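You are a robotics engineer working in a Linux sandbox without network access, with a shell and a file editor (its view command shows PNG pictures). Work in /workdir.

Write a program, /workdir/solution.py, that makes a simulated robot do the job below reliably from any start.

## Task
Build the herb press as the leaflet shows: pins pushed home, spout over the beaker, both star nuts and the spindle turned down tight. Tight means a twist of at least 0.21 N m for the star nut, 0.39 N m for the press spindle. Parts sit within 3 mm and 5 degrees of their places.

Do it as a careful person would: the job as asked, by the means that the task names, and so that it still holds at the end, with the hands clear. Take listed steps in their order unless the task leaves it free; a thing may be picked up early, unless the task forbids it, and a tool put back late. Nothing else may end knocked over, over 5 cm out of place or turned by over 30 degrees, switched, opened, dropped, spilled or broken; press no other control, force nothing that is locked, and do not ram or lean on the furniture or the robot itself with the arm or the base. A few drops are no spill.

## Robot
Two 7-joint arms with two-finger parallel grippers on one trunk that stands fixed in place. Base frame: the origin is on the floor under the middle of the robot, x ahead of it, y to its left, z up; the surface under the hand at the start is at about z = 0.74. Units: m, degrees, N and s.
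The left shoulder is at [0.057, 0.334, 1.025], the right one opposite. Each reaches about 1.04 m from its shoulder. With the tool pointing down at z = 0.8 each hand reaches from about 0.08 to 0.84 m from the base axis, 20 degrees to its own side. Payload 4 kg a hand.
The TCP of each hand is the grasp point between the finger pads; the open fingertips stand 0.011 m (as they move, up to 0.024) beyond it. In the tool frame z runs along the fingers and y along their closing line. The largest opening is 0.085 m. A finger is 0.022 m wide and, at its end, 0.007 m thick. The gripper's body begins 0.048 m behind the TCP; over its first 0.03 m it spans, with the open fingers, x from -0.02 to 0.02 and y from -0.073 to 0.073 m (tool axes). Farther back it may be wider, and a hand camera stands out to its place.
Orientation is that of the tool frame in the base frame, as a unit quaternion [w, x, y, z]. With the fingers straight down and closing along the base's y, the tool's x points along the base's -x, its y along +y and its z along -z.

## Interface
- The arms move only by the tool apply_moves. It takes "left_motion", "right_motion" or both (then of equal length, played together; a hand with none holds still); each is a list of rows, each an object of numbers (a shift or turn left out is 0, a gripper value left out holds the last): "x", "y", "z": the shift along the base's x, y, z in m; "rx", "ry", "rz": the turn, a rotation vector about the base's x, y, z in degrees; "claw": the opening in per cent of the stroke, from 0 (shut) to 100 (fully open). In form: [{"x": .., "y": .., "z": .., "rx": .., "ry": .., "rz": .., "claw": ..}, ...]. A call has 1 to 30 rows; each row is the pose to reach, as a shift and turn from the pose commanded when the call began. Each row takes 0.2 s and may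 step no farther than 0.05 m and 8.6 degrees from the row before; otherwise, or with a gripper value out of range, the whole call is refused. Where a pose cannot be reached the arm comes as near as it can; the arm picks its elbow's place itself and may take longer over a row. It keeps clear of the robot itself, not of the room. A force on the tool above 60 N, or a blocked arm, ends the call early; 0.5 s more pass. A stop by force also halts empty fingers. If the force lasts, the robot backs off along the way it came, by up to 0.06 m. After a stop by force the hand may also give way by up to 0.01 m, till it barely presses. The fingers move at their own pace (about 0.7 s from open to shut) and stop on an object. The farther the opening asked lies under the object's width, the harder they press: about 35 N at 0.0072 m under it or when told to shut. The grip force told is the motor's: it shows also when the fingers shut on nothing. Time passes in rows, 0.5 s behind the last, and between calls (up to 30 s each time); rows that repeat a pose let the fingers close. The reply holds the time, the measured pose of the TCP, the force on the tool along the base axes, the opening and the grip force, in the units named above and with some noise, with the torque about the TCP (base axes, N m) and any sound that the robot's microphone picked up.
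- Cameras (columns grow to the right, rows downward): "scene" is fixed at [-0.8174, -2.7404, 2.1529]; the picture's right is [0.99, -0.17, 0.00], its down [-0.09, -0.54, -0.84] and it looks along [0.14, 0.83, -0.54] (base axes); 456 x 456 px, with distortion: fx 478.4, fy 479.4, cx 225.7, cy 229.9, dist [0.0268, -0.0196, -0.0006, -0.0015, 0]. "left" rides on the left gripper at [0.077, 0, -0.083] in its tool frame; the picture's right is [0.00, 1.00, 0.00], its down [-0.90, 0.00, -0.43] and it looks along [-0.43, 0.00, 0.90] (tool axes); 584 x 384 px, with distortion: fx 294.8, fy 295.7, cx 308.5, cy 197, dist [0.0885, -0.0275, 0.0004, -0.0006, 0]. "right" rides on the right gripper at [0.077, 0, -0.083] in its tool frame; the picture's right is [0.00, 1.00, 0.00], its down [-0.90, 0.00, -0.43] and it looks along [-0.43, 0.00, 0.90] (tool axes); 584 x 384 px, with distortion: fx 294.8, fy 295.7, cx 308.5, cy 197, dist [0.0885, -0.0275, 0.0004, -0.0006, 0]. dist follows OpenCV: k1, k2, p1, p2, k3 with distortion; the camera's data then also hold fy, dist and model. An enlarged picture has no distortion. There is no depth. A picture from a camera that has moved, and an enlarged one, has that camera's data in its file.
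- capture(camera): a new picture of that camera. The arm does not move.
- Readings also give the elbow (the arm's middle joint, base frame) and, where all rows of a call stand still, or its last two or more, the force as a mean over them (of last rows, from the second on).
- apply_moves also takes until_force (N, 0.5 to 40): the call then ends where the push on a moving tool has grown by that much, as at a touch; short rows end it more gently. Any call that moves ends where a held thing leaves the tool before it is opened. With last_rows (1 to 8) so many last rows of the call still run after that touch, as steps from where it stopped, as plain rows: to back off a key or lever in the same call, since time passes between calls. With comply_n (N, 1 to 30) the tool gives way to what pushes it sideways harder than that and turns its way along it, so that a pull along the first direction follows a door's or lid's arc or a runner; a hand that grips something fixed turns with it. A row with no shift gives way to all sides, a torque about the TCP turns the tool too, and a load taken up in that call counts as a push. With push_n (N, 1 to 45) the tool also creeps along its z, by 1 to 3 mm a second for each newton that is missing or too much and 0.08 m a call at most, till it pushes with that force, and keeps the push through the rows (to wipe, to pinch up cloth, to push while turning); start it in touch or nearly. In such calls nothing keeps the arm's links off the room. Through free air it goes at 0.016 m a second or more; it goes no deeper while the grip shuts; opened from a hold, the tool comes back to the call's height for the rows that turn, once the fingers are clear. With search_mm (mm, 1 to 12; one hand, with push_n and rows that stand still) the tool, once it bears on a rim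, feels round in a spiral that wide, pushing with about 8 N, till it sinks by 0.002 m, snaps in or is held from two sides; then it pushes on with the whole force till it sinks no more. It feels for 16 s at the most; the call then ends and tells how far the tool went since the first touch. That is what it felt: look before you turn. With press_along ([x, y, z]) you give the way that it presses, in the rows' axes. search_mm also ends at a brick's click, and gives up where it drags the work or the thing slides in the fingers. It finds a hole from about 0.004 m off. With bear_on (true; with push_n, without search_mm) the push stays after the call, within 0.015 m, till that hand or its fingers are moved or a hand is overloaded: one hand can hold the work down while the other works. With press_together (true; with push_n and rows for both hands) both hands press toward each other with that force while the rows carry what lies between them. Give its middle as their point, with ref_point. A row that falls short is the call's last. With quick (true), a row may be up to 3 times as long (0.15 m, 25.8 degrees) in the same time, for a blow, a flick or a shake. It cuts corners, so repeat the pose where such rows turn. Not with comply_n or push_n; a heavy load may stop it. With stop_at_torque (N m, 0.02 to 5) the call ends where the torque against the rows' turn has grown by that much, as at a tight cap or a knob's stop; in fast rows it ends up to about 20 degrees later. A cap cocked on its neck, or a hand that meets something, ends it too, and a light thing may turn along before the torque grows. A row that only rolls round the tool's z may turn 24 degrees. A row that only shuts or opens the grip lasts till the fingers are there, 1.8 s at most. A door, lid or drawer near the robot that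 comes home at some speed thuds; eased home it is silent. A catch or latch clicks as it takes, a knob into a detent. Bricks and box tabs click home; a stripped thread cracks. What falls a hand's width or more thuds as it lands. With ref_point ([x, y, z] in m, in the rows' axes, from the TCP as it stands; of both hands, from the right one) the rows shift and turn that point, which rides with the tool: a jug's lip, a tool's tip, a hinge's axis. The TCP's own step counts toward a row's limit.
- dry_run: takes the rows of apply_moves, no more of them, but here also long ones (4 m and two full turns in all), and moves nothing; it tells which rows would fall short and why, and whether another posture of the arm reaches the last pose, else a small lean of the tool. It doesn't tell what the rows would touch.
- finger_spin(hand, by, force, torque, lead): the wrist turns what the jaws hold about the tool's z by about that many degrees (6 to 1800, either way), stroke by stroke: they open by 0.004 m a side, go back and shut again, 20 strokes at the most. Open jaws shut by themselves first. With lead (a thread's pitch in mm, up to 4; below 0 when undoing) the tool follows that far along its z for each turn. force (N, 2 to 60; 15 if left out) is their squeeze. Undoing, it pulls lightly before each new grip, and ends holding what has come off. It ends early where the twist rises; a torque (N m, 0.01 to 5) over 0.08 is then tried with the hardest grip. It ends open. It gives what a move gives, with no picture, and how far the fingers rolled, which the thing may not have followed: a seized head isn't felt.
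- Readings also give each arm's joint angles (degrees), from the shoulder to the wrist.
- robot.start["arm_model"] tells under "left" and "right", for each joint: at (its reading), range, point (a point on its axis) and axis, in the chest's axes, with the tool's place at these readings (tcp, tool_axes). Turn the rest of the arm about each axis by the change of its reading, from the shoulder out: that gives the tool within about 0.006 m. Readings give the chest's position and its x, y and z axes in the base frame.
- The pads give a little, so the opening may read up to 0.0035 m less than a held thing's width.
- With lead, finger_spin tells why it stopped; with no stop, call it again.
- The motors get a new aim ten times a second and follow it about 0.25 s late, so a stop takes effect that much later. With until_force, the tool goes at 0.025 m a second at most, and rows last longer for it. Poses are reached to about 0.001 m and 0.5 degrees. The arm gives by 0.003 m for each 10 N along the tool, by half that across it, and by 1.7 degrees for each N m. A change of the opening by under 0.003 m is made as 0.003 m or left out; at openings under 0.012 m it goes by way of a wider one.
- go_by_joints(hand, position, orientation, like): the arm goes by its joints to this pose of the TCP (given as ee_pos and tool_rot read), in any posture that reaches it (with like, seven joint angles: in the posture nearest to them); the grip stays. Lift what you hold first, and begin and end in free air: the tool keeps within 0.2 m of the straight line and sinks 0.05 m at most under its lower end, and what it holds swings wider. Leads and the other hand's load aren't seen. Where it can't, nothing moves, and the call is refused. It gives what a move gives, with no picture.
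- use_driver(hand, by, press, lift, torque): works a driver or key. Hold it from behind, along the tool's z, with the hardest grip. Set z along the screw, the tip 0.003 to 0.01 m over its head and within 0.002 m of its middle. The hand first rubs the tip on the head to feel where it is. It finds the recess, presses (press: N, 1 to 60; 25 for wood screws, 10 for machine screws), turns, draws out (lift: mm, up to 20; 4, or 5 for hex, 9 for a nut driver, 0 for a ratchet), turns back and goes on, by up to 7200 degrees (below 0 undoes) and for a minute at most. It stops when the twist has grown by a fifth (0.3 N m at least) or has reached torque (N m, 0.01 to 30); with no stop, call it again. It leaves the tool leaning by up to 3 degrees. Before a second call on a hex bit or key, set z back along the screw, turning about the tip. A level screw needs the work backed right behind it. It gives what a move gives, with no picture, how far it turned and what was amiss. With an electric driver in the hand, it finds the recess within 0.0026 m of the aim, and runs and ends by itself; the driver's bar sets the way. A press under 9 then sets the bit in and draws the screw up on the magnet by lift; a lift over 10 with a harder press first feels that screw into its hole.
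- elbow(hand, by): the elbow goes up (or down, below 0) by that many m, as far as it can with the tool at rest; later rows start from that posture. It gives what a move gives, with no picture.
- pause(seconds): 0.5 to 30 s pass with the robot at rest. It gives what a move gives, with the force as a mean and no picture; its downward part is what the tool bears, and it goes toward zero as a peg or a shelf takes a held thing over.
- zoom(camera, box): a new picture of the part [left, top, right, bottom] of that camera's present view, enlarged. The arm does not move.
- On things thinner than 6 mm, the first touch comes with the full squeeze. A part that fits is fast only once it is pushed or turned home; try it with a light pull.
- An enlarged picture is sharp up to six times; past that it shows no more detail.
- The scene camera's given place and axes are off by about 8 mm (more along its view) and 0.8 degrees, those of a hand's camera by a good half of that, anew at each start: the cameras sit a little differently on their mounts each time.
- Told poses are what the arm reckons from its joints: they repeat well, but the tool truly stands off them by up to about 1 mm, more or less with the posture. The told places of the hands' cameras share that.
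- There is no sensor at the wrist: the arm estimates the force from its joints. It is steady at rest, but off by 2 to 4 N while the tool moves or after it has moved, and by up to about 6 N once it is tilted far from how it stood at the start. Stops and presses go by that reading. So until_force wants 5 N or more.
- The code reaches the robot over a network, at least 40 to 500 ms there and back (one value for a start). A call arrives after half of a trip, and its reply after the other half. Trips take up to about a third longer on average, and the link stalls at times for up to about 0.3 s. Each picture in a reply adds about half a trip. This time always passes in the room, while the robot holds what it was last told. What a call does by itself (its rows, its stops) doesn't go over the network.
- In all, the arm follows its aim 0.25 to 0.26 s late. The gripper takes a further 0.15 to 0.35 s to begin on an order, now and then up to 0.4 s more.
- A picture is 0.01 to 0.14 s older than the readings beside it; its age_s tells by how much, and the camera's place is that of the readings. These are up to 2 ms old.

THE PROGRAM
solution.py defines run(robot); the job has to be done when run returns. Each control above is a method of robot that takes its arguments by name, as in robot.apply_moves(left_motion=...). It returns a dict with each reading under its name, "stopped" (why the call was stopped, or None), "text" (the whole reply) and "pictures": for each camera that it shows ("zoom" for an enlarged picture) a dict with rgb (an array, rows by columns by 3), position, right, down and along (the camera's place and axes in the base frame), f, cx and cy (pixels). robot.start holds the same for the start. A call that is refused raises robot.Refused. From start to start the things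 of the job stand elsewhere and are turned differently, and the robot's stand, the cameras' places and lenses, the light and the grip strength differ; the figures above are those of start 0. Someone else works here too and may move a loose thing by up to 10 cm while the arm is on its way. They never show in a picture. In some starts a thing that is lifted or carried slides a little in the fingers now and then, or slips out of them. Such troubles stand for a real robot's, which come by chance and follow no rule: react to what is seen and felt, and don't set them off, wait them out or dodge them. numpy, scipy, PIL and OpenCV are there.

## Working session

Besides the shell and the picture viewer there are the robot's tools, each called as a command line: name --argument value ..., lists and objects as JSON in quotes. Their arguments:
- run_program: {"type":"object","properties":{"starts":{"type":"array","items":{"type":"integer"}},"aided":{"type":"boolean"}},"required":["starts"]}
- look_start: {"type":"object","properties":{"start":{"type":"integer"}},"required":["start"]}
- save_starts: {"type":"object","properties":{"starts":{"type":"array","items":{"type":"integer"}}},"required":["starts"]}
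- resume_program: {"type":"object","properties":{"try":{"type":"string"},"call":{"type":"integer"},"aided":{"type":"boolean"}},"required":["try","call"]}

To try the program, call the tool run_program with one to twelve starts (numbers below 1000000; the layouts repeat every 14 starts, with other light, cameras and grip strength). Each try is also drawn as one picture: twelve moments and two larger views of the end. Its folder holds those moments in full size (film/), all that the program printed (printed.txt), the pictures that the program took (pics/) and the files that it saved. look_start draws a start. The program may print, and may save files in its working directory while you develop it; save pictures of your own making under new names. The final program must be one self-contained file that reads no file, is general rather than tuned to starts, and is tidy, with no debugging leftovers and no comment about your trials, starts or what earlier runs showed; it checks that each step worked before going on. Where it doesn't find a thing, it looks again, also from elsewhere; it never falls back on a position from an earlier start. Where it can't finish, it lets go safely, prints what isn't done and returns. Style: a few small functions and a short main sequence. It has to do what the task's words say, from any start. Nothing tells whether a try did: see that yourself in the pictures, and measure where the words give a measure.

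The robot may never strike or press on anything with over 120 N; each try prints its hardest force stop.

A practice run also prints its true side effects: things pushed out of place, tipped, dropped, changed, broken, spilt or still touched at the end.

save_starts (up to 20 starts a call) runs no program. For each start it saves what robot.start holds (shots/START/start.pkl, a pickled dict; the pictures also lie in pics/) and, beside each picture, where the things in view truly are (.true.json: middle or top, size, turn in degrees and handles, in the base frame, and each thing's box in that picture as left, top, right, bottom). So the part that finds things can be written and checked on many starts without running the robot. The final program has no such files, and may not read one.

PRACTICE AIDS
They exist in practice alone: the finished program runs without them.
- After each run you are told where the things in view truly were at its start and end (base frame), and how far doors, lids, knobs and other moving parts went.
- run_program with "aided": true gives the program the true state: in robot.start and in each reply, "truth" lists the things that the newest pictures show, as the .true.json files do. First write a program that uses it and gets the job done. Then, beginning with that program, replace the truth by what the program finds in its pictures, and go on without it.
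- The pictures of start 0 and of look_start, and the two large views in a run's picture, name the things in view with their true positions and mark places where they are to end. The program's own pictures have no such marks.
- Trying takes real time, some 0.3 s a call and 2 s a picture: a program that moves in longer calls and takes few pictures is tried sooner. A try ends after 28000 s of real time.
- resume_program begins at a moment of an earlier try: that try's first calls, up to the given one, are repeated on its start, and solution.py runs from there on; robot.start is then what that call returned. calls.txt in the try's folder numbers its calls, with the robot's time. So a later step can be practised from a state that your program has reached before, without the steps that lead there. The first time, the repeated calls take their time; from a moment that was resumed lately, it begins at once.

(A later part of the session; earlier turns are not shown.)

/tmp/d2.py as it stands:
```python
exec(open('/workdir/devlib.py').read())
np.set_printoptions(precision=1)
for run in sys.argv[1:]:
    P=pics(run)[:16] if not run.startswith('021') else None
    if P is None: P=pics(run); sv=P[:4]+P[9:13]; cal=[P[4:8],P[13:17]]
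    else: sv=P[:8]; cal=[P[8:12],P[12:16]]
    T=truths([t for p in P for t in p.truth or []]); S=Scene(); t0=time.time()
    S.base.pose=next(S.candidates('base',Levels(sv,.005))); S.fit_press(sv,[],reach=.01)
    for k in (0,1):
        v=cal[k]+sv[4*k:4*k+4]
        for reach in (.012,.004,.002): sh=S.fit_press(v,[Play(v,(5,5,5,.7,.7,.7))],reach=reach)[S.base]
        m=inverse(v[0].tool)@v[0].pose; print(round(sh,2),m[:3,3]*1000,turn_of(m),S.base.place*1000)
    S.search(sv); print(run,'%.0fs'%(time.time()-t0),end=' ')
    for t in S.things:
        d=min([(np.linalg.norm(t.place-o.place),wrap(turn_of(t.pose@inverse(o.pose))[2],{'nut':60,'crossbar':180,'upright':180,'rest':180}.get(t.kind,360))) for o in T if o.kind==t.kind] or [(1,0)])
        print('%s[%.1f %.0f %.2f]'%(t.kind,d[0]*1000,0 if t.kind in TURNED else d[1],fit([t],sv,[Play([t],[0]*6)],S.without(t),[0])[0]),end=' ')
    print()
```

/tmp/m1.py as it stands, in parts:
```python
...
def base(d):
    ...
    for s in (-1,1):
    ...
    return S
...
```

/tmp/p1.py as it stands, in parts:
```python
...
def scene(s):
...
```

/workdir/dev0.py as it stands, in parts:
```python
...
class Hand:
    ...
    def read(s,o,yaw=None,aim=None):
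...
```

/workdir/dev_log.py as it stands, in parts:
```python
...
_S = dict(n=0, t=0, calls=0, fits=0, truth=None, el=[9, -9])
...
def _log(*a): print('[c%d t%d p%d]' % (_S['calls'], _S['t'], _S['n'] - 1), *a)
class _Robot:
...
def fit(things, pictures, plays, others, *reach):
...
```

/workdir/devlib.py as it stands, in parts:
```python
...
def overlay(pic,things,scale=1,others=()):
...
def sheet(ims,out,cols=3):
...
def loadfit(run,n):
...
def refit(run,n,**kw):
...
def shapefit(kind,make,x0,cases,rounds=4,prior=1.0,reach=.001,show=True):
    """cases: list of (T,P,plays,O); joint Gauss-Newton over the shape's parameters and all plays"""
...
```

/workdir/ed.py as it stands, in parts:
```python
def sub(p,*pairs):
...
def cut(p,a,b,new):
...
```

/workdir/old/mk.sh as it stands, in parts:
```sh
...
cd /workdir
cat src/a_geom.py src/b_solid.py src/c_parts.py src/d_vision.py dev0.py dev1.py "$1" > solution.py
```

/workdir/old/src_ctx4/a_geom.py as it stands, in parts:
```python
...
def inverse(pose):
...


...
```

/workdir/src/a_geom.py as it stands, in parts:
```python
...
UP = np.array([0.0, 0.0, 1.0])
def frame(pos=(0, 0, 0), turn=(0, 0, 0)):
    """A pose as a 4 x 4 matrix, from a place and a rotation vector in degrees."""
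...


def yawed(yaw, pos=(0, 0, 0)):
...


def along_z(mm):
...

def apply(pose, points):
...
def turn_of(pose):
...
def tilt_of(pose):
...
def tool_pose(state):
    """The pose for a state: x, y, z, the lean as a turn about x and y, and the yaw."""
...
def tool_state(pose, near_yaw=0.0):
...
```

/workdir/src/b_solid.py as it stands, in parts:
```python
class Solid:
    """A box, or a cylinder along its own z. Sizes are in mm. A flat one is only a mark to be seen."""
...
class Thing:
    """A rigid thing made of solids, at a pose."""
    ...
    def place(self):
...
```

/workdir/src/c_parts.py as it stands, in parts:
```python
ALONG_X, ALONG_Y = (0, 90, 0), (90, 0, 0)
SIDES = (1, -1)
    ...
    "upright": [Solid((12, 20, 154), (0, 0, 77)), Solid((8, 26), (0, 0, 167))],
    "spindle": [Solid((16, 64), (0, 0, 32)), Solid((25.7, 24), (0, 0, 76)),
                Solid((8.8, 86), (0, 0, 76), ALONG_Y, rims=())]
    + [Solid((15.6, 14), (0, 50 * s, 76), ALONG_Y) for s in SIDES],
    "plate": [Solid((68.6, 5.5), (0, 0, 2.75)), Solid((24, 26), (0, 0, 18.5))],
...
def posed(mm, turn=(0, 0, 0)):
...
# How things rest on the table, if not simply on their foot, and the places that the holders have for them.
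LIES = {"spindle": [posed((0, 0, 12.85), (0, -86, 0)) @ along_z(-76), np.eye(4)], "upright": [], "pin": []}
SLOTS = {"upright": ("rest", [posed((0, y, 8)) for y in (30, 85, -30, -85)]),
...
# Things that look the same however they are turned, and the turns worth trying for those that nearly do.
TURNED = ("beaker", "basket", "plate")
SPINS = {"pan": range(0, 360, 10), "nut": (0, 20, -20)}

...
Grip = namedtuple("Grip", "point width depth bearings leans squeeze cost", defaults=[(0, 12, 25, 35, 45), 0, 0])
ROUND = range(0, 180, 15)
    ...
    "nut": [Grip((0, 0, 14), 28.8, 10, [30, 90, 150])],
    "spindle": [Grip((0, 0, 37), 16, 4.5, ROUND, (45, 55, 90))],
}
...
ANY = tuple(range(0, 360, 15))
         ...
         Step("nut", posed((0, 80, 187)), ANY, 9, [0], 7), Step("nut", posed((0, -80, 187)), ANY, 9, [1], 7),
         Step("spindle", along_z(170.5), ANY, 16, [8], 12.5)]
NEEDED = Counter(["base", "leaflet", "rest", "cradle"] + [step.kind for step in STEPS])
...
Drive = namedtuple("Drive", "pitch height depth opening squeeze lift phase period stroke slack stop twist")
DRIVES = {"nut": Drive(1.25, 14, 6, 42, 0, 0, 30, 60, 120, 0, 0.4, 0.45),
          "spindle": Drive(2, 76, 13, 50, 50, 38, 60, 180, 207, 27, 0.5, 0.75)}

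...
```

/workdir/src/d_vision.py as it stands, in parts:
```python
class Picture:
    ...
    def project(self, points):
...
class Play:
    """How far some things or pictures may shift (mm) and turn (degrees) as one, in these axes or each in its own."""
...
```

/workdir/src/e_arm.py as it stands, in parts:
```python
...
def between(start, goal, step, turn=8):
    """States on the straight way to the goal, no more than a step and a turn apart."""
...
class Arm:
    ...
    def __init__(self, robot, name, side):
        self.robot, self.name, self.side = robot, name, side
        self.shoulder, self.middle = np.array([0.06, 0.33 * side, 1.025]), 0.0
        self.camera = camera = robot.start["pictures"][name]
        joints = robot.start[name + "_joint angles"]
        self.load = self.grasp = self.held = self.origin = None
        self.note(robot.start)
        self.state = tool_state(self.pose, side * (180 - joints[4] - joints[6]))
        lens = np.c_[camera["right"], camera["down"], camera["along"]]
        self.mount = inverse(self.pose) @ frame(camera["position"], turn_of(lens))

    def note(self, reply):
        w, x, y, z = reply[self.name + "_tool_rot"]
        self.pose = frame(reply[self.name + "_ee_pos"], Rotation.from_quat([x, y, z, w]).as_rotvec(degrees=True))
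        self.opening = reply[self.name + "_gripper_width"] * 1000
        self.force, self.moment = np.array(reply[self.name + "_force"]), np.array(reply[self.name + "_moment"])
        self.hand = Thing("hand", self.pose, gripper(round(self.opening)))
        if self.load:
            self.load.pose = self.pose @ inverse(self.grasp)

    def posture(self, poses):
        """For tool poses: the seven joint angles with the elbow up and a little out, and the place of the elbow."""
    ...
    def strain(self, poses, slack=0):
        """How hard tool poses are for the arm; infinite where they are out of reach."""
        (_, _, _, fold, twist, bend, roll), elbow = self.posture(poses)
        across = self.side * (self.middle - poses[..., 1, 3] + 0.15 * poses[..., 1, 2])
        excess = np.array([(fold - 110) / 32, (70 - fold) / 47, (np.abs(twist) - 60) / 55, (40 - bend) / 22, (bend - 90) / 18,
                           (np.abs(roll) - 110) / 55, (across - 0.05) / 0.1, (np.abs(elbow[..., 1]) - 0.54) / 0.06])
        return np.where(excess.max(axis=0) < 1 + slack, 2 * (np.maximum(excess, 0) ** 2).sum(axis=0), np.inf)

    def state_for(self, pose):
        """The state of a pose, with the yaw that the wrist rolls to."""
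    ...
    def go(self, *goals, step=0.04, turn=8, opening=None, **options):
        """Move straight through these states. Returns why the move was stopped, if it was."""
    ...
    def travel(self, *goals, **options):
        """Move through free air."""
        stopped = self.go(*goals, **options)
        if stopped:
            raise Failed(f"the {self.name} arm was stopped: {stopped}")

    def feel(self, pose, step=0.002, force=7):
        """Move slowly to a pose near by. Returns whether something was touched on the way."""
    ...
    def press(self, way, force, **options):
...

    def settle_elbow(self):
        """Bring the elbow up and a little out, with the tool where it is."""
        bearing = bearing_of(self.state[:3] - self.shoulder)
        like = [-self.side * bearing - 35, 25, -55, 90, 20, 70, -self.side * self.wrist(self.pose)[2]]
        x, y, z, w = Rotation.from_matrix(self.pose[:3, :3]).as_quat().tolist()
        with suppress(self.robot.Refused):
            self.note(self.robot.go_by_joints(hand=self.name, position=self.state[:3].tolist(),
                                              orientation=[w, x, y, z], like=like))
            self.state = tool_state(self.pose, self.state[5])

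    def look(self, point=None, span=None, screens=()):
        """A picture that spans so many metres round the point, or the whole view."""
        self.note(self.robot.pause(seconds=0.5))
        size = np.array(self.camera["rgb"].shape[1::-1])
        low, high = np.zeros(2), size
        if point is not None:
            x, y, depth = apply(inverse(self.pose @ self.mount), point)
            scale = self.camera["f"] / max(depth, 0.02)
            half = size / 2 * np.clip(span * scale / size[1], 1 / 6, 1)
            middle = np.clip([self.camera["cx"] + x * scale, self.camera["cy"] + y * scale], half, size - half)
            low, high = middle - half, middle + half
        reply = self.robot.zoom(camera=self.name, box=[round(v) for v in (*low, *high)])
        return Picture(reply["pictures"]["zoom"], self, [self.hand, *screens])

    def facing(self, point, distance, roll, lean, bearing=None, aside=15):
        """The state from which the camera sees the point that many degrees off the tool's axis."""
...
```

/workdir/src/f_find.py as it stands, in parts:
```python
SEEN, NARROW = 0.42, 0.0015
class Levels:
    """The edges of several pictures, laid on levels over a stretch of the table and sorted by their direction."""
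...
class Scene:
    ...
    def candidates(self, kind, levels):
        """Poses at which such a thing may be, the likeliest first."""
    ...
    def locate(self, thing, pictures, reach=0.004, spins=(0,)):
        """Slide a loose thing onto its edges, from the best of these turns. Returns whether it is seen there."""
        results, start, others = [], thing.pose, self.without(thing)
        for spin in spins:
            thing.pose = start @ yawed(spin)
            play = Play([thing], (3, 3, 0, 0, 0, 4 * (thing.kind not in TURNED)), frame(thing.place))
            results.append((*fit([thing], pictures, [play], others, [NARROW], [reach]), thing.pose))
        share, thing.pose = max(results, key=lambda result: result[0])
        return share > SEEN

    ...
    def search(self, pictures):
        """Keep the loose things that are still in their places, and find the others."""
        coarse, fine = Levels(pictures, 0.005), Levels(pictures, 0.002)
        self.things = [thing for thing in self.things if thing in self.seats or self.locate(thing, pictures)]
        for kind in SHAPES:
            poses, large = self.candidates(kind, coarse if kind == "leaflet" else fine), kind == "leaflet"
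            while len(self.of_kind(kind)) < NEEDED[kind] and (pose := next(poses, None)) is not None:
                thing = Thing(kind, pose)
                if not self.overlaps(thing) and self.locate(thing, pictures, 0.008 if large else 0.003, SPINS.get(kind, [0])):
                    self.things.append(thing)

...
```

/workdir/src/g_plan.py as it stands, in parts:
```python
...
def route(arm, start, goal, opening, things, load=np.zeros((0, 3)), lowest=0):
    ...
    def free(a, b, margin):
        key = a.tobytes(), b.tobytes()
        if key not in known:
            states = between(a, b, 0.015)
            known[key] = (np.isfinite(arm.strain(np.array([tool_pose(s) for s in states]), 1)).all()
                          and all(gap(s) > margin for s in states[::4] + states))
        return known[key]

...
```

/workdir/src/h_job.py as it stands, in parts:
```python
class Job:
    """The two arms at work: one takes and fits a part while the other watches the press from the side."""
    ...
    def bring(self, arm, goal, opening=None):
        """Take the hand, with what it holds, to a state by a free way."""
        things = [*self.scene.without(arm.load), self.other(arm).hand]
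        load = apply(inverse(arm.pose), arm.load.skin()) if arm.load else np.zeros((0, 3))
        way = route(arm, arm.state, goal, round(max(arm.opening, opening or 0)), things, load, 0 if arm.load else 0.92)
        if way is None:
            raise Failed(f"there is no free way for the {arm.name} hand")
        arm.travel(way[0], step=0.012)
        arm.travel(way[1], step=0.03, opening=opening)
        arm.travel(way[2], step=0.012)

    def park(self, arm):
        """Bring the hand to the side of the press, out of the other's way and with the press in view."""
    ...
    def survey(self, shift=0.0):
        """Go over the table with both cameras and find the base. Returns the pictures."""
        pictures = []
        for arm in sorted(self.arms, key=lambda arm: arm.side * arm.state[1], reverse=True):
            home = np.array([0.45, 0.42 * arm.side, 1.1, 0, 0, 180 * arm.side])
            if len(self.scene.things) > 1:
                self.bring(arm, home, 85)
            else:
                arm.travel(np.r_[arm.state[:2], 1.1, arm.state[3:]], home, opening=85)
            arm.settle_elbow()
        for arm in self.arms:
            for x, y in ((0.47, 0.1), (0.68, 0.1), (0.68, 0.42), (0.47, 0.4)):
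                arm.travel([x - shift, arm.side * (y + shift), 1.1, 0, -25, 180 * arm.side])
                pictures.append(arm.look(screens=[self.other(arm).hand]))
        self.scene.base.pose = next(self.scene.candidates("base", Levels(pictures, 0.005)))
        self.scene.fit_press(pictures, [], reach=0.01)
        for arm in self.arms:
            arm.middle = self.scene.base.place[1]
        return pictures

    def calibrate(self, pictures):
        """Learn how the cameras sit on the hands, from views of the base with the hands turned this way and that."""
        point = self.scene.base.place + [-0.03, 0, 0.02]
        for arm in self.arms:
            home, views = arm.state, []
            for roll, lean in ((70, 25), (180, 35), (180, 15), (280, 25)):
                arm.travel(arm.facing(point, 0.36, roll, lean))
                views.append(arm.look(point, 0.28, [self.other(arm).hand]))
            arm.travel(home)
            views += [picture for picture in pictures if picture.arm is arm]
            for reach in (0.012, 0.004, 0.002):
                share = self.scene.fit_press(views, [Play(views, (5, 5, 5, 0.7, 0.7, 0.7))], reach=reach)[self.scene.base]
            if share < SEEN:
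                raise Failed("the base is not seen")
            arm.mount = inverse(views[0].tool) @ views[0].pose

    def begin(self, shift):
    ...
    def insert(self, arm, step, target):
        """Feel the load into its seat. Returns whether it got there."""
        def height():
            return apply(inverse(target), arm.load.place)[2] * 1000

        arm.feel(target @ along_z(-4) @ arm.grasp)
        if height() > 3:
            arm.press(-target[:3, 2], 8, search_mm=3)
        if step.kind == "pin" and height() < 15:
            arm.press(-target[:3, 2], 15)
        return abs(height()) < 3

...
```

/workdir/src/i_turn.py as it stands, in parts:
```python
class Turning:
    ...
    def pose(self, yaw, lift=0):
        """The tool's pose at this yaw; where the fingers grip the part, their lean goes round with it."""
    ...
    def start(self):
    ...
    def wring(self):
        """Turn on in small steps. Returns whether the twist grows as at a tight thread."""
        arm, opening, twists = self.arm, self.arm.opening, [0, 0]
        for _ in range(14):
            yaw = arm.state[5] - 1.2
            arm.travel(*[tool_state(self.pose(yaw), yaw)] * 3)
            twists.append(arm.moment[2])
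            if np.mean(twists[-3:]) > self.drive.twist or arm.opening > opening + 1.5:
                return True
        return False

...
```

```bash
cd /workdir && ls runs/024_start1/f1[89]* runs/024_start1/f20*; python3 - <<'EOF'
exec(open('/workdir/devlib.py').read())
ims=[]
for n in (192,202):
    f,P=loadfit('024_start1',n); T=[Thing(k,p) for k,p in f['after']]; O=[Thing(k,p) for k,p in f['others']]
    sp=[t for t in T if t.kind=='spindle'][0]; print(sp.place, [(t.kind,t.place[2].round(4)) for t in T])
    for p,(_,b,a) in zip(P,f['pics']):
        p.pose=a; im=overlay(p,T,2,O); u,v=(p.project(sp.place+.06*UP)*2).astype(int); u=np.clip(u,290,im.shape[1]-290); v=np.clip(v,220,im.shape[0]-220); ims.append(im[v-220:v+220,u-290:u+290])
sheet(ims,'v/a.png',2)
EOF
```

```text
runs/024_start1/f181.pkl
runs/024_start1/f182.pkl
runs/024_start1/f183.pkl
runs/024_start1/f184.pkl
runs/024_start1/f186.pkl
runs/024_start1/f188.pkl
runs/024_start1/f190.pkl
runs/024_start1/f192.pkl
runs/024_start1/f202.pkl
[0.5981 0.1    0.9019] [('base', np.float64(0.74)), ('upright', np.float64(0.7497)), ('upright', np.float64(0.7508)), ('pin', np.float64(0.7741)), ('pin', np.float64(0.7744)), ('beaker', np.float64(0.7519)), ('pan', np.float64(0.7994)), ('basket', np.float64(0.8117)), ('plate', np.float64(0.8667)), ('crossbar', np.float64(0.9047)), ('nut', np.float64(0.9206)), ('nut', np.float64(0.9204)), ('spindle', np.float64(0.9019))]
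[0.5983 0.1004 0.9019] [('base', np.float64(0.74)), ('upright', np.float64(0.7497)), ('upright', np.float64(0.7508)), ('pin', np.float64(0.7741)), ('pin', np.float64(0.7744)), ('beaker', np.float64(0.7518)), ('pan', np.float64(0.7994)), ('basket', np.float64(0.8117)), ('plate', np.float64(0.8668)), ('crossbar', np.float64(0.9048)), ('nut', np.float64(0.9206)), ('nut', np.float64(0.9205)), ('spindle', np.float64(0.9019))]
```

View /workdir/v/a.png

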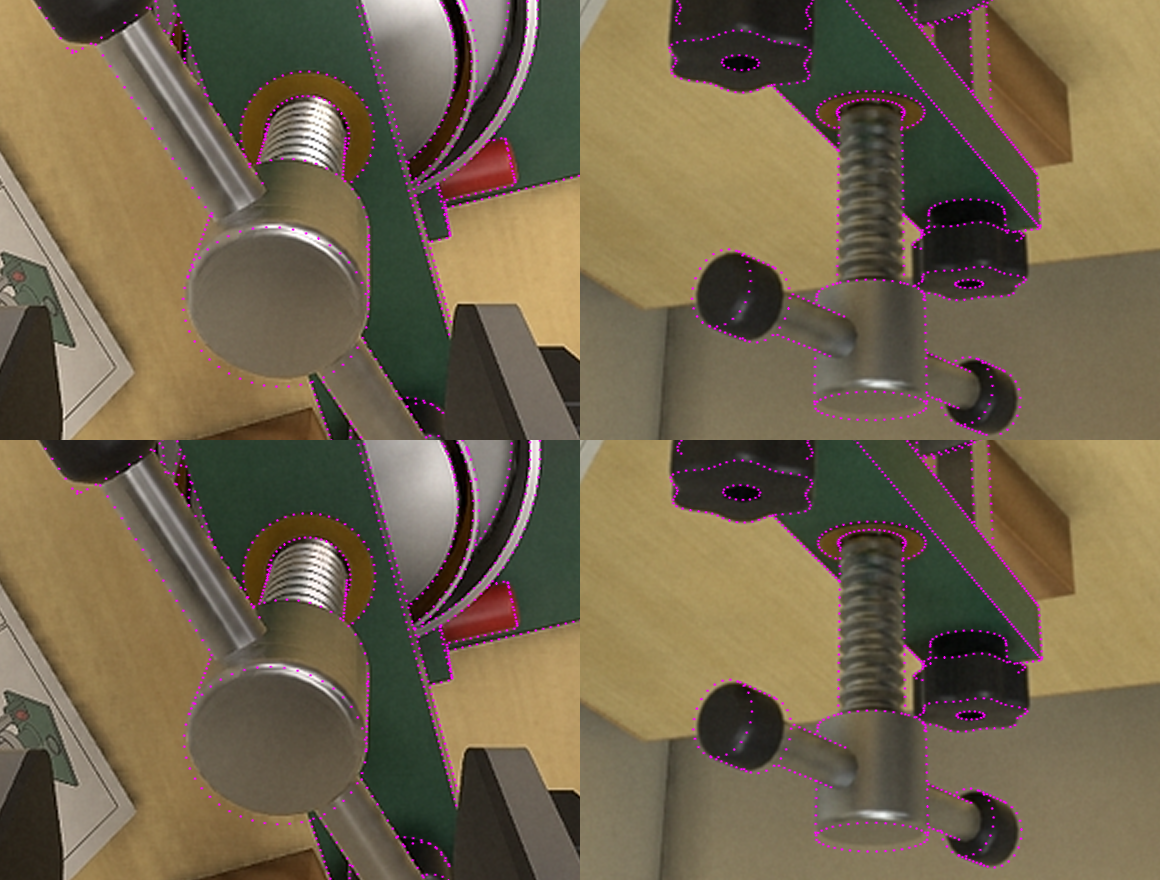

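```bash
cd /workdir && python3 - <<'EOF'
exec(open('/workdir/devlib.py').read())
ims=[]
for n in (181,182,183,184,186):
    f,P=loadfit('024_start1',n); T=[Thing(k,p) for k,p in f['after']]; O=[Thing(k,p) for k,p in f['others']]
    sp=[t for t in T if t.kind=='spindle'][0]
    for p,(_,b,a) in zip(P,f['pics']):
        if n==186 and p is P[0]: continue
        p.pose=a; ims.append(overlay(p,[sp],1,O+[t for t in T if t is not sp]))
sheet(ims,'v/a.png',2)
EOF
```

```text
(no output)
```

View /workdir/v/a.png

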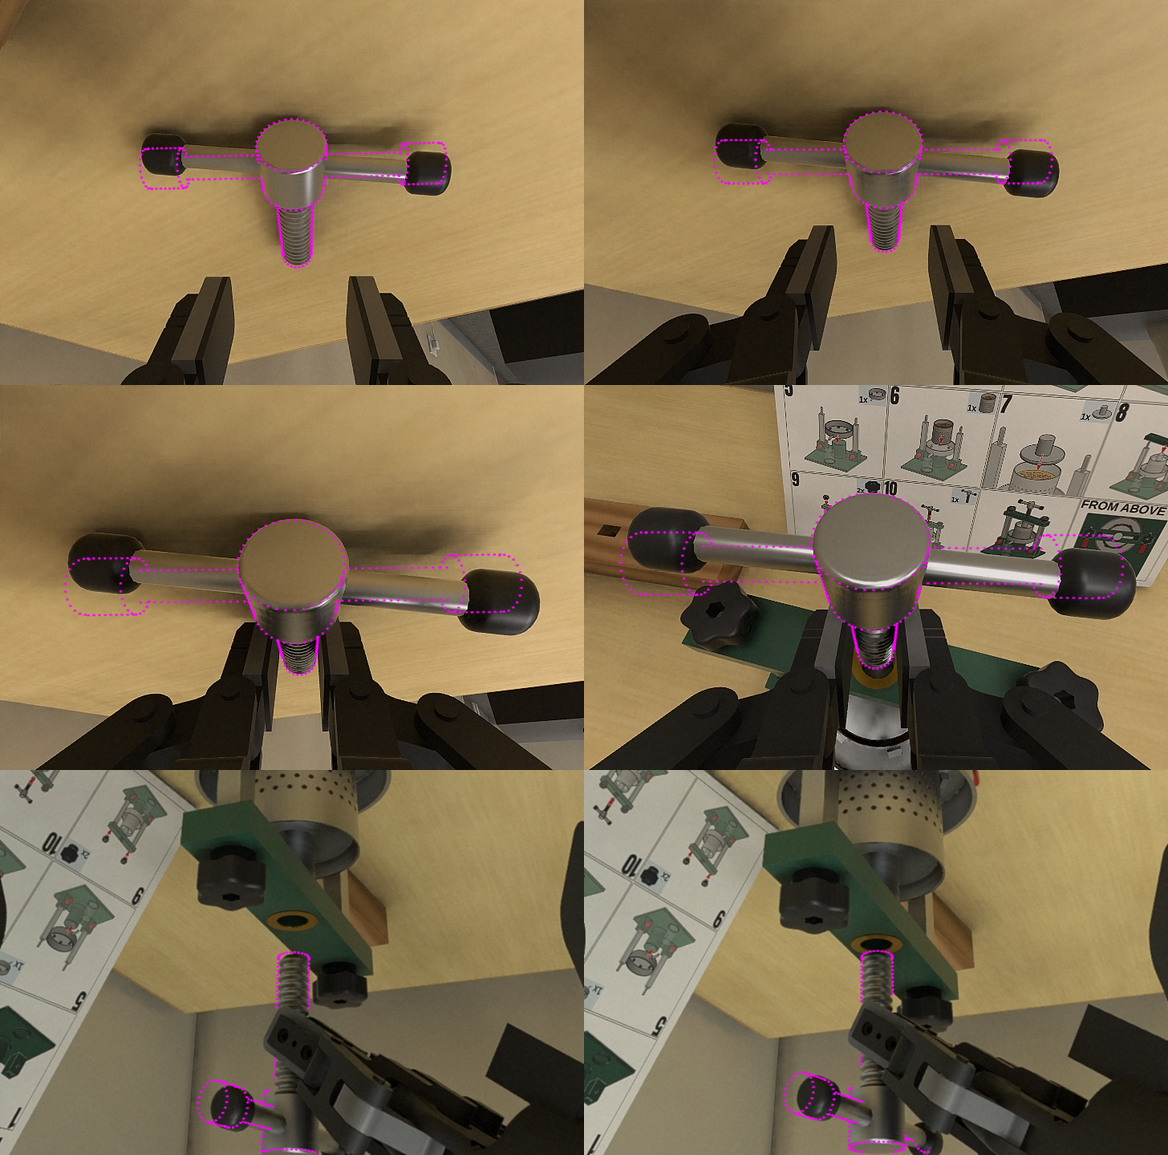

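```bash
cd /workdir && ls runs/024_start5/f1[345]*; python3 - <<'EOF'
exec(open('/workdir/devlib.py').read())
def make(L,D,H,HD,B,BD,K,KD,KL):
    return [Solid((D,L),(0,0,L/2)),Solid((HD,H),(0,0,L+H/2)),Solid((BD,2*K-KL),(0,0,B),ALONG_Y,rims=())]+[Solid((KD,KL),(0,K*s,B),ALONG_Y,rims=()) for s in SIDES]
cases=[]
for n in (181,182,183,184,186,188,190,192,202,212,222):
    try: T,P,plays,O,f=refit('024_start1',n)
    except Exception as e: print(n,e); continue
    sp=[t for t in T if t.kind=='spindle'][0]
    for t,(k,p) in zip(T,f['after']): t.pose=p
    for p,(_,b,a) in zip(P,f['pics']): p.pose=a
    if n<187: sp.pose=sp.pose@yawed(float(__import__('os').environ.get('R',6)))
    if n>=192: sp.pose[2,3]=.8983; plays[len([t for t in T if t.kind!='base'])].spread[2]=0;
    if n>=192:
        for pl in plays:
            if list(pl.axes)==[sp]: pl.spread[2]=0
    plays.append(Play([sp],(0,0,0,0,0,5)))
    if n<184: plays.append(Play([sp],(0.5,0,0,0,1,0)))
    if n<187:
        best=None; p0=sp.pose
        for r in (0,-12):
            sp.pose=p0@yawed(r); s=fit([sp],P,[Play([sp],(0,0,0,0,0,5))],O+[t for t in T if t is not sp],[.002])[0]
            if best is None or s>best[0]: best=(s,sp.pose,r)
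        sp.pose=best[1]; print(n,best[0],_:=turn_of(inverse(p0@yawed(-6))@sp.pose))
    cases.append((T,P,plays,O))
x=shapefit('spindle',make,[65,16,23,25.7,76,8.8,50,15.6,10],cases,rounds=5,prior=3,reach=.002)
ims=[]
for k in (1,2,3,7):
    T,P,plays,O=cases[k]; sp=[t for t in T if t.kind=='spindle'][0]; print(sp.place)
    for p in P: ims.append(overlay(p,[sp],1,O+[t for t in T if t is not sp]))
sheet(ims,'v/a.png',2)
EOF
```

```text
runs/024_start5/f131.pkl
runs/024_start5/f133.pkl
runs/024_start5/f135.pkl
runs/024_start5/f137.pkl
runs/024_start5/f147.pkl
runs/024_start5/f148.pkl
runs/024_start5/f149.pkl
181 0.5900642868814095 [-0.      0.     -5.2458]
182 0.5783976774578492 [-0.      0.     -5.7372]
183 0.5077726133030168 [ 0.      0.     -5.4202]
184 0.5080109366646762 [-0.     -0.     -5.5417]
186 0.5407615556079473 [0.     0.     5.4124]
[65.03 15.81 23.   25.75 76.21  8.86 50.   15.61 10.  ] [0.8  0.81 0.77 0.81 0.65 0.72 0.77 0.61 0.6  0.63 0.61]
[65.01 15.76 23.04 25.78 76.42  8.89 50.   15.65 10.  ] [0.8  0.81 0.81 0.83 0.65 0.72 0.79 0.64 0.63 0.65 0.62]
[64.88 15.74 23.21 25.82 76.63  8.92 50.   15.69 10.  ] [0.81 0.81 0.82 0.85 0.66 0.82 0.82 0.65 0.64 0.66 0.63]
[64.85 15.74 23.24 25.85 76.79  8.94 50.   15.71 10.  ] [0.81 0.82 0.81 0.86 0.65 0.85 0.84 0.66 0.65 0.67 0.64]
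[64.94 15.74 23.17 25.88 76.97  8.95 50.   15.71 10.  ] [0.81 0.83 0.81 0.85 0.64 0.86 0.85 0.66 0.66 0.68 0.65]
[0.496  0.5153 0.7474]
[0.499  0.5135 0.7484]
[0.5978 0.1008 0.9426]
[0.598  0.1004 0.8983]
```

View /workdir/v/a.png

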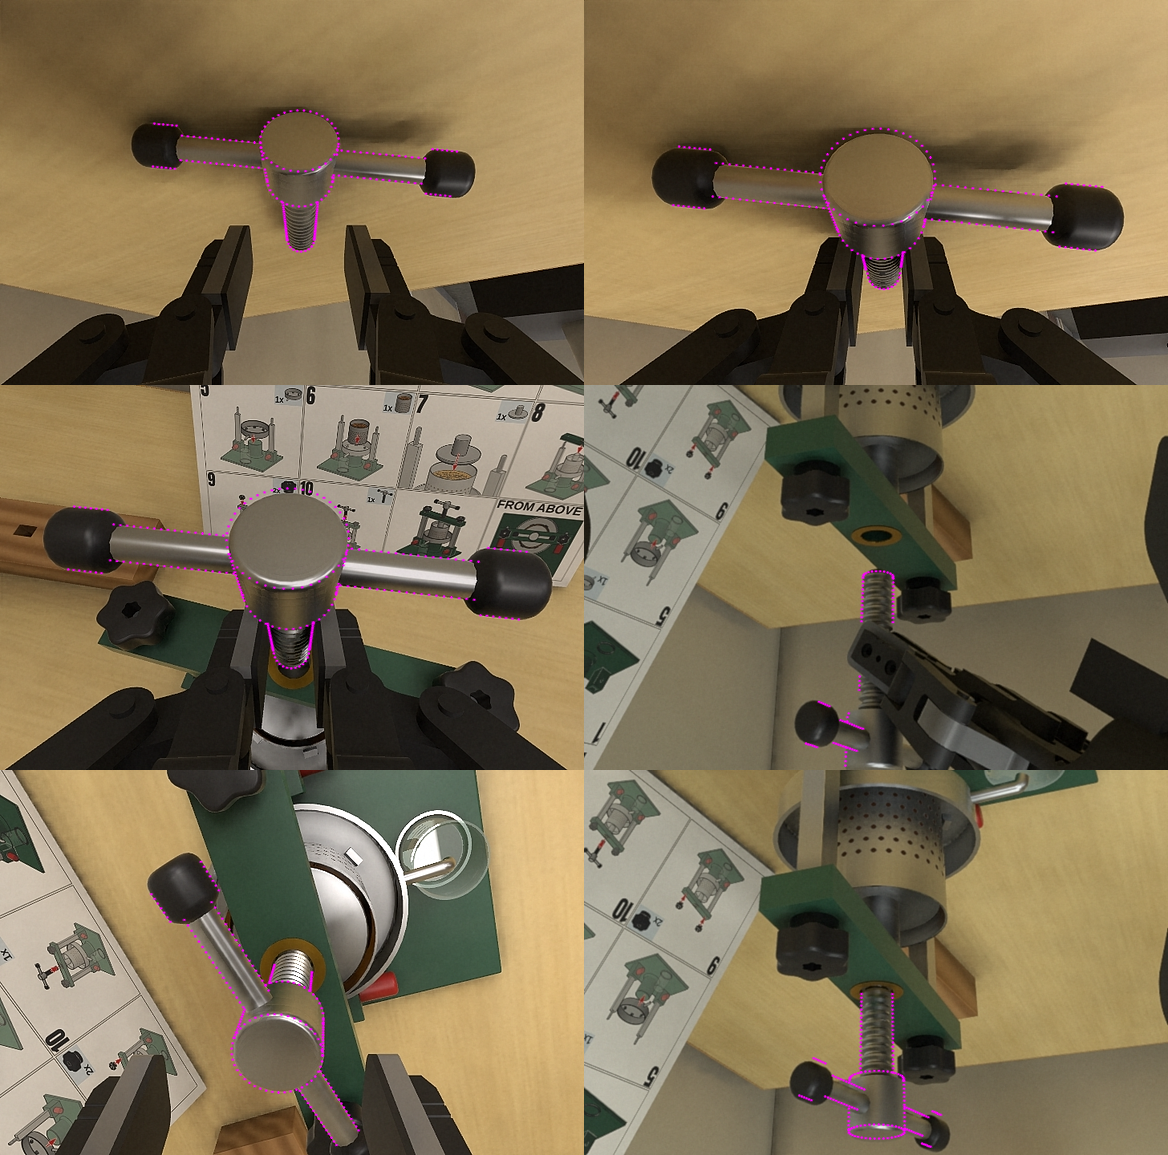

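```bash
cd /workdir && cat > /tmp/sp.py <<'EOF'
exec(open('/workdir/devlib.py').read())
def make(L,D,H,HD,B,BD,K,KD,KL):
    return [Solid((D,L),(0,0,L/2)),Solid((HD,H),(0,0,L+H/2)),Solid((BD,2*K-KL),(0,0,B),ALONG_Y,rims=())]+[Solid((KD,KL),(0,K*s,B),ALONG_Y,rims=()) for s in SIDES]
x0=[68,15.8,21.3,25.8,79,9,50,15.8,10]
cases=[]
for n in (181,182,183,184,186,188,190,192,202,212,222):
    T,P,plays,O,f=refit('024_start1',n)
    sp=[t for t in T if t.kind=='spindle'][0]
    for t,(k,p) in zip(T,f['after']): t.pose=p
    for p,(_,b,a) in zip(P,f['pics']): p.pose=a
    if n<187: sp.pose=sp.pose@yawed(-5.5)
    if n<184: sp.pose=sp.pose@along_z(-2)
    if n in(188,190): sp.pose=sp.pose@along_z(-2.5)
    if n>=192:
        sp.pose[2,3]=.8983
        for pl in plays:
            if list(pl.axes)==[sp]: pl.spread[2]=0
    plays.append(Play([sp],(0,0,0,0,0,5)))
    if n<184: plays.append(Play([sp],(0.5,0,0,0,1,0)))
    cases.append((T,P,plays,O))
x=shapefit('spindle',make,x0,cases,rounds=6,prior=3,reach=.002)
ims=[]
for k in range(len(cases)):
    T,P,plays,O=cases[k]; sp=[t for t in T if t.kind=='spindle'][0]; print(sp.place,tilt_of(sp.pose).round(1),apply(sp.pose,[(0,0,.079),(0,.05,.079),(0,-.05,.079)])[:,2])
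    if k in (1,2,3,7):
      for p in P: ims.append(overlay(p,[sp],1,O+[t for t in T if t is not sp]))
sheet(ims,'v/a.png',2)
EOF
python3 /tmp/sp.py
```

```text
[67.33 15.75 22.04 25.8  79.25  8.95 50.   15.64 10.  ] [0.82 0.87 0.85 0.8  0.82 0.85 0.86 0.83 0.86 0.85 0.82]
[67.2  15.74 22.11 25.83 79.32  8.93 50.   15.59 10.  ] [0.87 0.89 0.88 0.83 0.84 0.9  0.89 0.87 0.9  0.88 0.86]
[67.17 15.74 22.07 25.84 79.33  8.92 50.   15.58 10.  ] [0.88 0.9  0.89 0.84 0.86 0.9  0.89 0.88 0.9  0.89 0.86]
[67.16 15.74 22.03 25.85 79.32  8.92 50.   15.57 10.  ] [0.88 0.9  0.89 0.84 0.86 0.9  0.89 0.87 0.9  0.89 0.86]
[67.16 15.74 22.01 25.86 79.33  8.92 50.   15.57 10.  ] [0.88 0.9  0.9  0.85 0.86 0.9  0.89 0.88 0.9  0.89 0.86]
[67.12 15.74 21.99 25.86 79.3   8.92 50.   15.57 10.  ] [0.88 0.9  0.9  0.85 0.86 0.9  0.88 0.88 0.9  0.88 0.86]
[0.4958 0.5152 0.7464] 84.3 [0.7543 0.76   0.7485]
[0.496  0.5152 0.747 ] 84.7 [0.7543 0.7602 0.7484]
[0.4963 0.5153 0.7477] 85.1 [0.7545 0.7604 0.7486]
[0.5981 0.101  0.9399] 1.3 [1.0189 1.0183 1.0195]
[0.5985 0.1005 0.9262] 0.7 [1.0052 1.0046 1.0057]
[0.5982 0.1002 0.9102] 0.1 [0.9892 0.9891 0.9893]
[0.5983 0.0999 0.9103] 0.1 [0.9893 0.9894 0.9893]
[0.5981 0.0999 0.8983] 0.1 [0.9773 0.9772 0.9773]
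[0.5984 0.1004 0.8983] 0.0 [0.9773 0.9773 0.9773]
[0.5985 0.1005 0.8983] 0.1 [0.9773 0.9774 0.9772]
[0.5982 0.1002 0.8983] 0.1 [0.9773 0.9773 0.9773]
```

View /workdir/v/a.png

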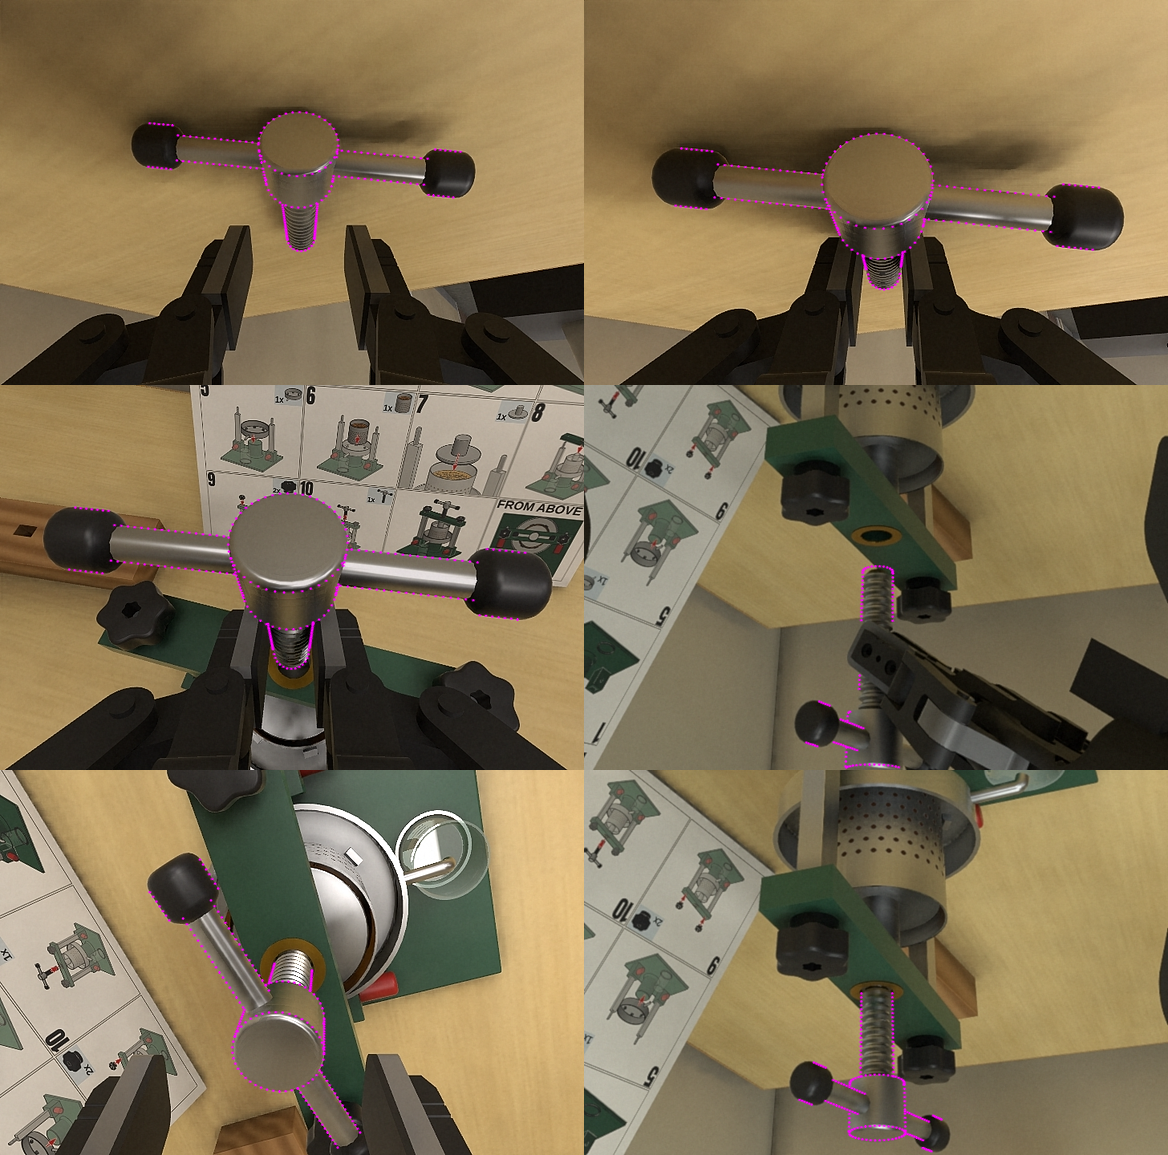

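```bash
cd /workdir && python3 - <<'EOF'
from ed import *
sub('src/c_parts.py',
('''    "spindle": [Solid((16, 64), (0, 0, 32)), Solid((25.7, 24), (0, 0, 76)),
                Solid((8.8, 86), (0, 0, 76), ALONG_Y, rims=())]
    + [Solid((15.6, 14), (0, 50 * s, 76), ALONG_Y) for s in SIDES],''',
'''    "spindle": [Solid((15.8, 67.2), (0, 0, 33.6)), Solid((25.8, 22), (0, 0, 78.2)),
                Solid((9, 87), (0, 0, 79.3), ALONG_Y, rims=())]
    + [Solid((15.6, 13), (0, 50 * s, 79.3), ALONG_Y, rims=()) for s in SIDES],'''),
('posed((0, 0, 12.85), (0, -86, 0)) @ along_z(-76)','posed((0, 0, 14.4), (0, -85, 0)) @ along_z(-79.3)'),
('TURNED = ("beaker", "basket", "plate")','TURNED = ("beaker", "basket", "plate", "pin")'),
('"nut": (0, 20, -20)}','"nut": (0, 20, -20), "spindle": (6, -6)}'),
('"spindle": [Grip((0, 0, 37), 16, 4.5, ROUND, (45, 55, 90))],','"spindle": [Grip((0, 0, 39), 16, 4.5, ROUND, (35, 45, 55, 85)), Grip((0, 0, 79), 25.8, 10, [90])],'),
('along_z(170.5), ANY, 16, [8], 12.5)','along_z(170.3), ANY, 16, [8], 12)'),
('Drive(2, 76, 13,','Drive(2, 79, 13,'))
sub('src/f_find.py',
('''            play = Play([thing], (3, 3, 0, 0, 0, 4 * (thing.kind not in TURNED)), frame(thing.place))
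            results.append((*fit([thing], pictures, [play], others, [NARROW], [reach]), thing.pose))''',
'''            plays = [Play([thing], (0, 0, 0, 0, 0, 4 * (thing.kind not in TURNED))),
                     Play([thing], (3, 3, 0, 0, 0, 4 * (45 < tilt_of(start) < 135)), frame(thing.place))]
            results.append((*fit([thing], pictures, plays, others, [NARROW], [reach]), thing.pose))'''),
('''        coarse, fine = Levels(pictures, 0.005), Levels(pictures, 0.002)''',
'''        behind, fine = Levels(pictures, 0.005, (self.base.place[0] + 0.1, -0.5), (1.25, 0.5)), Levels(pictures, 0.002)'''),
('self.candidates(kind, coarse if kind == "leaflet" else fine)','self.candidates(kind, behind if kind == "leaflet" else fine)'))
sub('src/e_arm.py',
('''        joints = robot.start[name + "_joint angles"]
''',''),
('side * (180 - joints[4] - joints[6]))\n        lens','side * (180 - self.joints[4] - self.joints[6]))\n        lens'),
('''        self.opening = reply[self.name + "_gripper_width"] * 1000
''','''        self.opening, self.joints = reply[self.name + "_gripper_width"] * 1000, reply[self.name + "_joint angles"]
'''),
('(fold - 110) / 32','(fold - 110) / 31'),
('''        stopped = self.go(*goals, **options)
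        if stopped:
''','''        stopped = self.go(*goals, **options)
        if stopped and "left the tool" in stopped and not self.load:
            stopped = self.go(goals[-1], **options)
        if stopped:
'''))
cut('src/e_arm.py','    def settle_elbow','    def look','''    def settle_elbow(self, most=360):
        """Bring the arm back to its posture with the tool where it is, unless a joint would have to go too far."""
        joints = self.posture(self.pose)[0]
        x, y, z, w = Rotation.from_matrix(tool_pose(self.state)[:3, :3]).as_quat().tolist()
        if 12 < np.abs(joints - self.joints).max() < most:
            with suppress(self.robot.Refused):
                self.note(self.robot.go_by_joints(hand=self.name, position=self.state[:3].tolist(),
                                                  orientation=[w, x, y, z], like=joints.tolist()))
                self.state = self.state_for(self.pose)

    def cruise(self, goal, opening=None):
        """Move through open air in stages, between which the elbow is kept in its place."""
        for state in between(self.state, goal, 0.3, 55):
            self.travel(state, step=0.03, opening=opening)
            self.settle_elbow(60)

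''')
sub('src/h_job.py',
('arm.travel(way[1], step=0.03, opening=opening)','arm.cruise(way[1], opening)'),
('''                arm.travel(np.r_[arm.state[:2], 1.1, arm.state[3:]], home, opening=85)
''','''                arm.travel(np.r_[arm.state[:2], 1.1, arm.state[3:]])
                arm.cruise(home, 85)
'''),
('arm.travel([x - shift, arm.side * (y + shift), 1.1, 0, -25, 180 * arm.side])','arm.cruise(np.array([x - shift, arm.side * (y + shift), 1.1, 0, -25, 180 * arm.side]))'),
('arm.travel(arm.facing(point, 0.36, roll, lean))','arm.cruise(arm.facing(point, 0.36, roll, lean))'),
('            arm.travel(home)\n','            arm.cruise(home)\n'),
('''        if height() > 3:
            arm.press(-target[:3, 2], 8, search_mm=3)
        if step.kind == "pin" and height() < 15:
            arm.press(-target[:3, 2], 15)
''','''        if height() > (35 if step.kind == "pin" else 3):
            arm.press(-target[:3, 2], 8, search_mm=3)
        before = 36
        while step.kind == "pin" and height() < before - 1:
            before = height()
            arm.press(-target[:3, 2], 16)
'''))
sub('src/i_turn.py',
('''            arm.travel(*[tool_state(self.pose(yaw), yaw)] * 3)
''','''            arm.go(*[tool_state(self.pose(yaw), yaw)] * 3)
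'''),
('or arm.opening > opening + 1.5:','or (arm.opening > opening + 1.5 and not self.drive.lift):'))
sub('src/g_plan.py',('[tool_pose(s) for s in states]), 1))','[tool_pose(s) for s in states]), 0.12))'))
EOF
cat > t/33.py <<'EOF'


def _survey(robot):
    job = Job(robot); job.begin(0)
    _pickle.dump([(t.kind, t.pose) for t in job.scene.things], open('scene.pkl', 'wb'))
    for arm in job.arms: job.park(arm)
    print([np.round(a.joints) for a in job.arms])


def run(robot):
    try: _survey(_Robot(robot))
    except Exception: _log(_tb.format_exc()[-500:])
    _log('END elbows', _S['el'], 'cpu %.0f' % _time.process_time())
EOF
./mk.sh dev_log.py t/33.py; python3 /tmp/d2.py 024_start3 2>&1 | tail -22
```

```text
1218 solution.py
0.86 [ 82.1   6.3 -84.4] [-20.1 -19.9  88.4] [697.8 -49.9 740. ]
0.87 [ 80.9   2.9 -86.3] [-20.3 -20.4  88.7] [697.7 -50.6 740. ]
024_start3 42s base[1.0 -0 0.88] leaflet[2.0 -0 0.77] rest[0.6 -0 0.89] cradle[1.2 -0 0.91] pan[1.1 -0 0.77] basket[1.5 0 0.81] crossbar[0.4 0 0.91] upright[0.8 1 0.80] upright[0.2 2 0.80] spindle[1.5 1 0.71] plate[0.7 0 0.86] pin[1.5 0 0.83] pin[2.3 0 0.82] beaker[0.2 0 0.76] nut[0.5 -1 0.92] nut[0.2 -1 0.87] 
```

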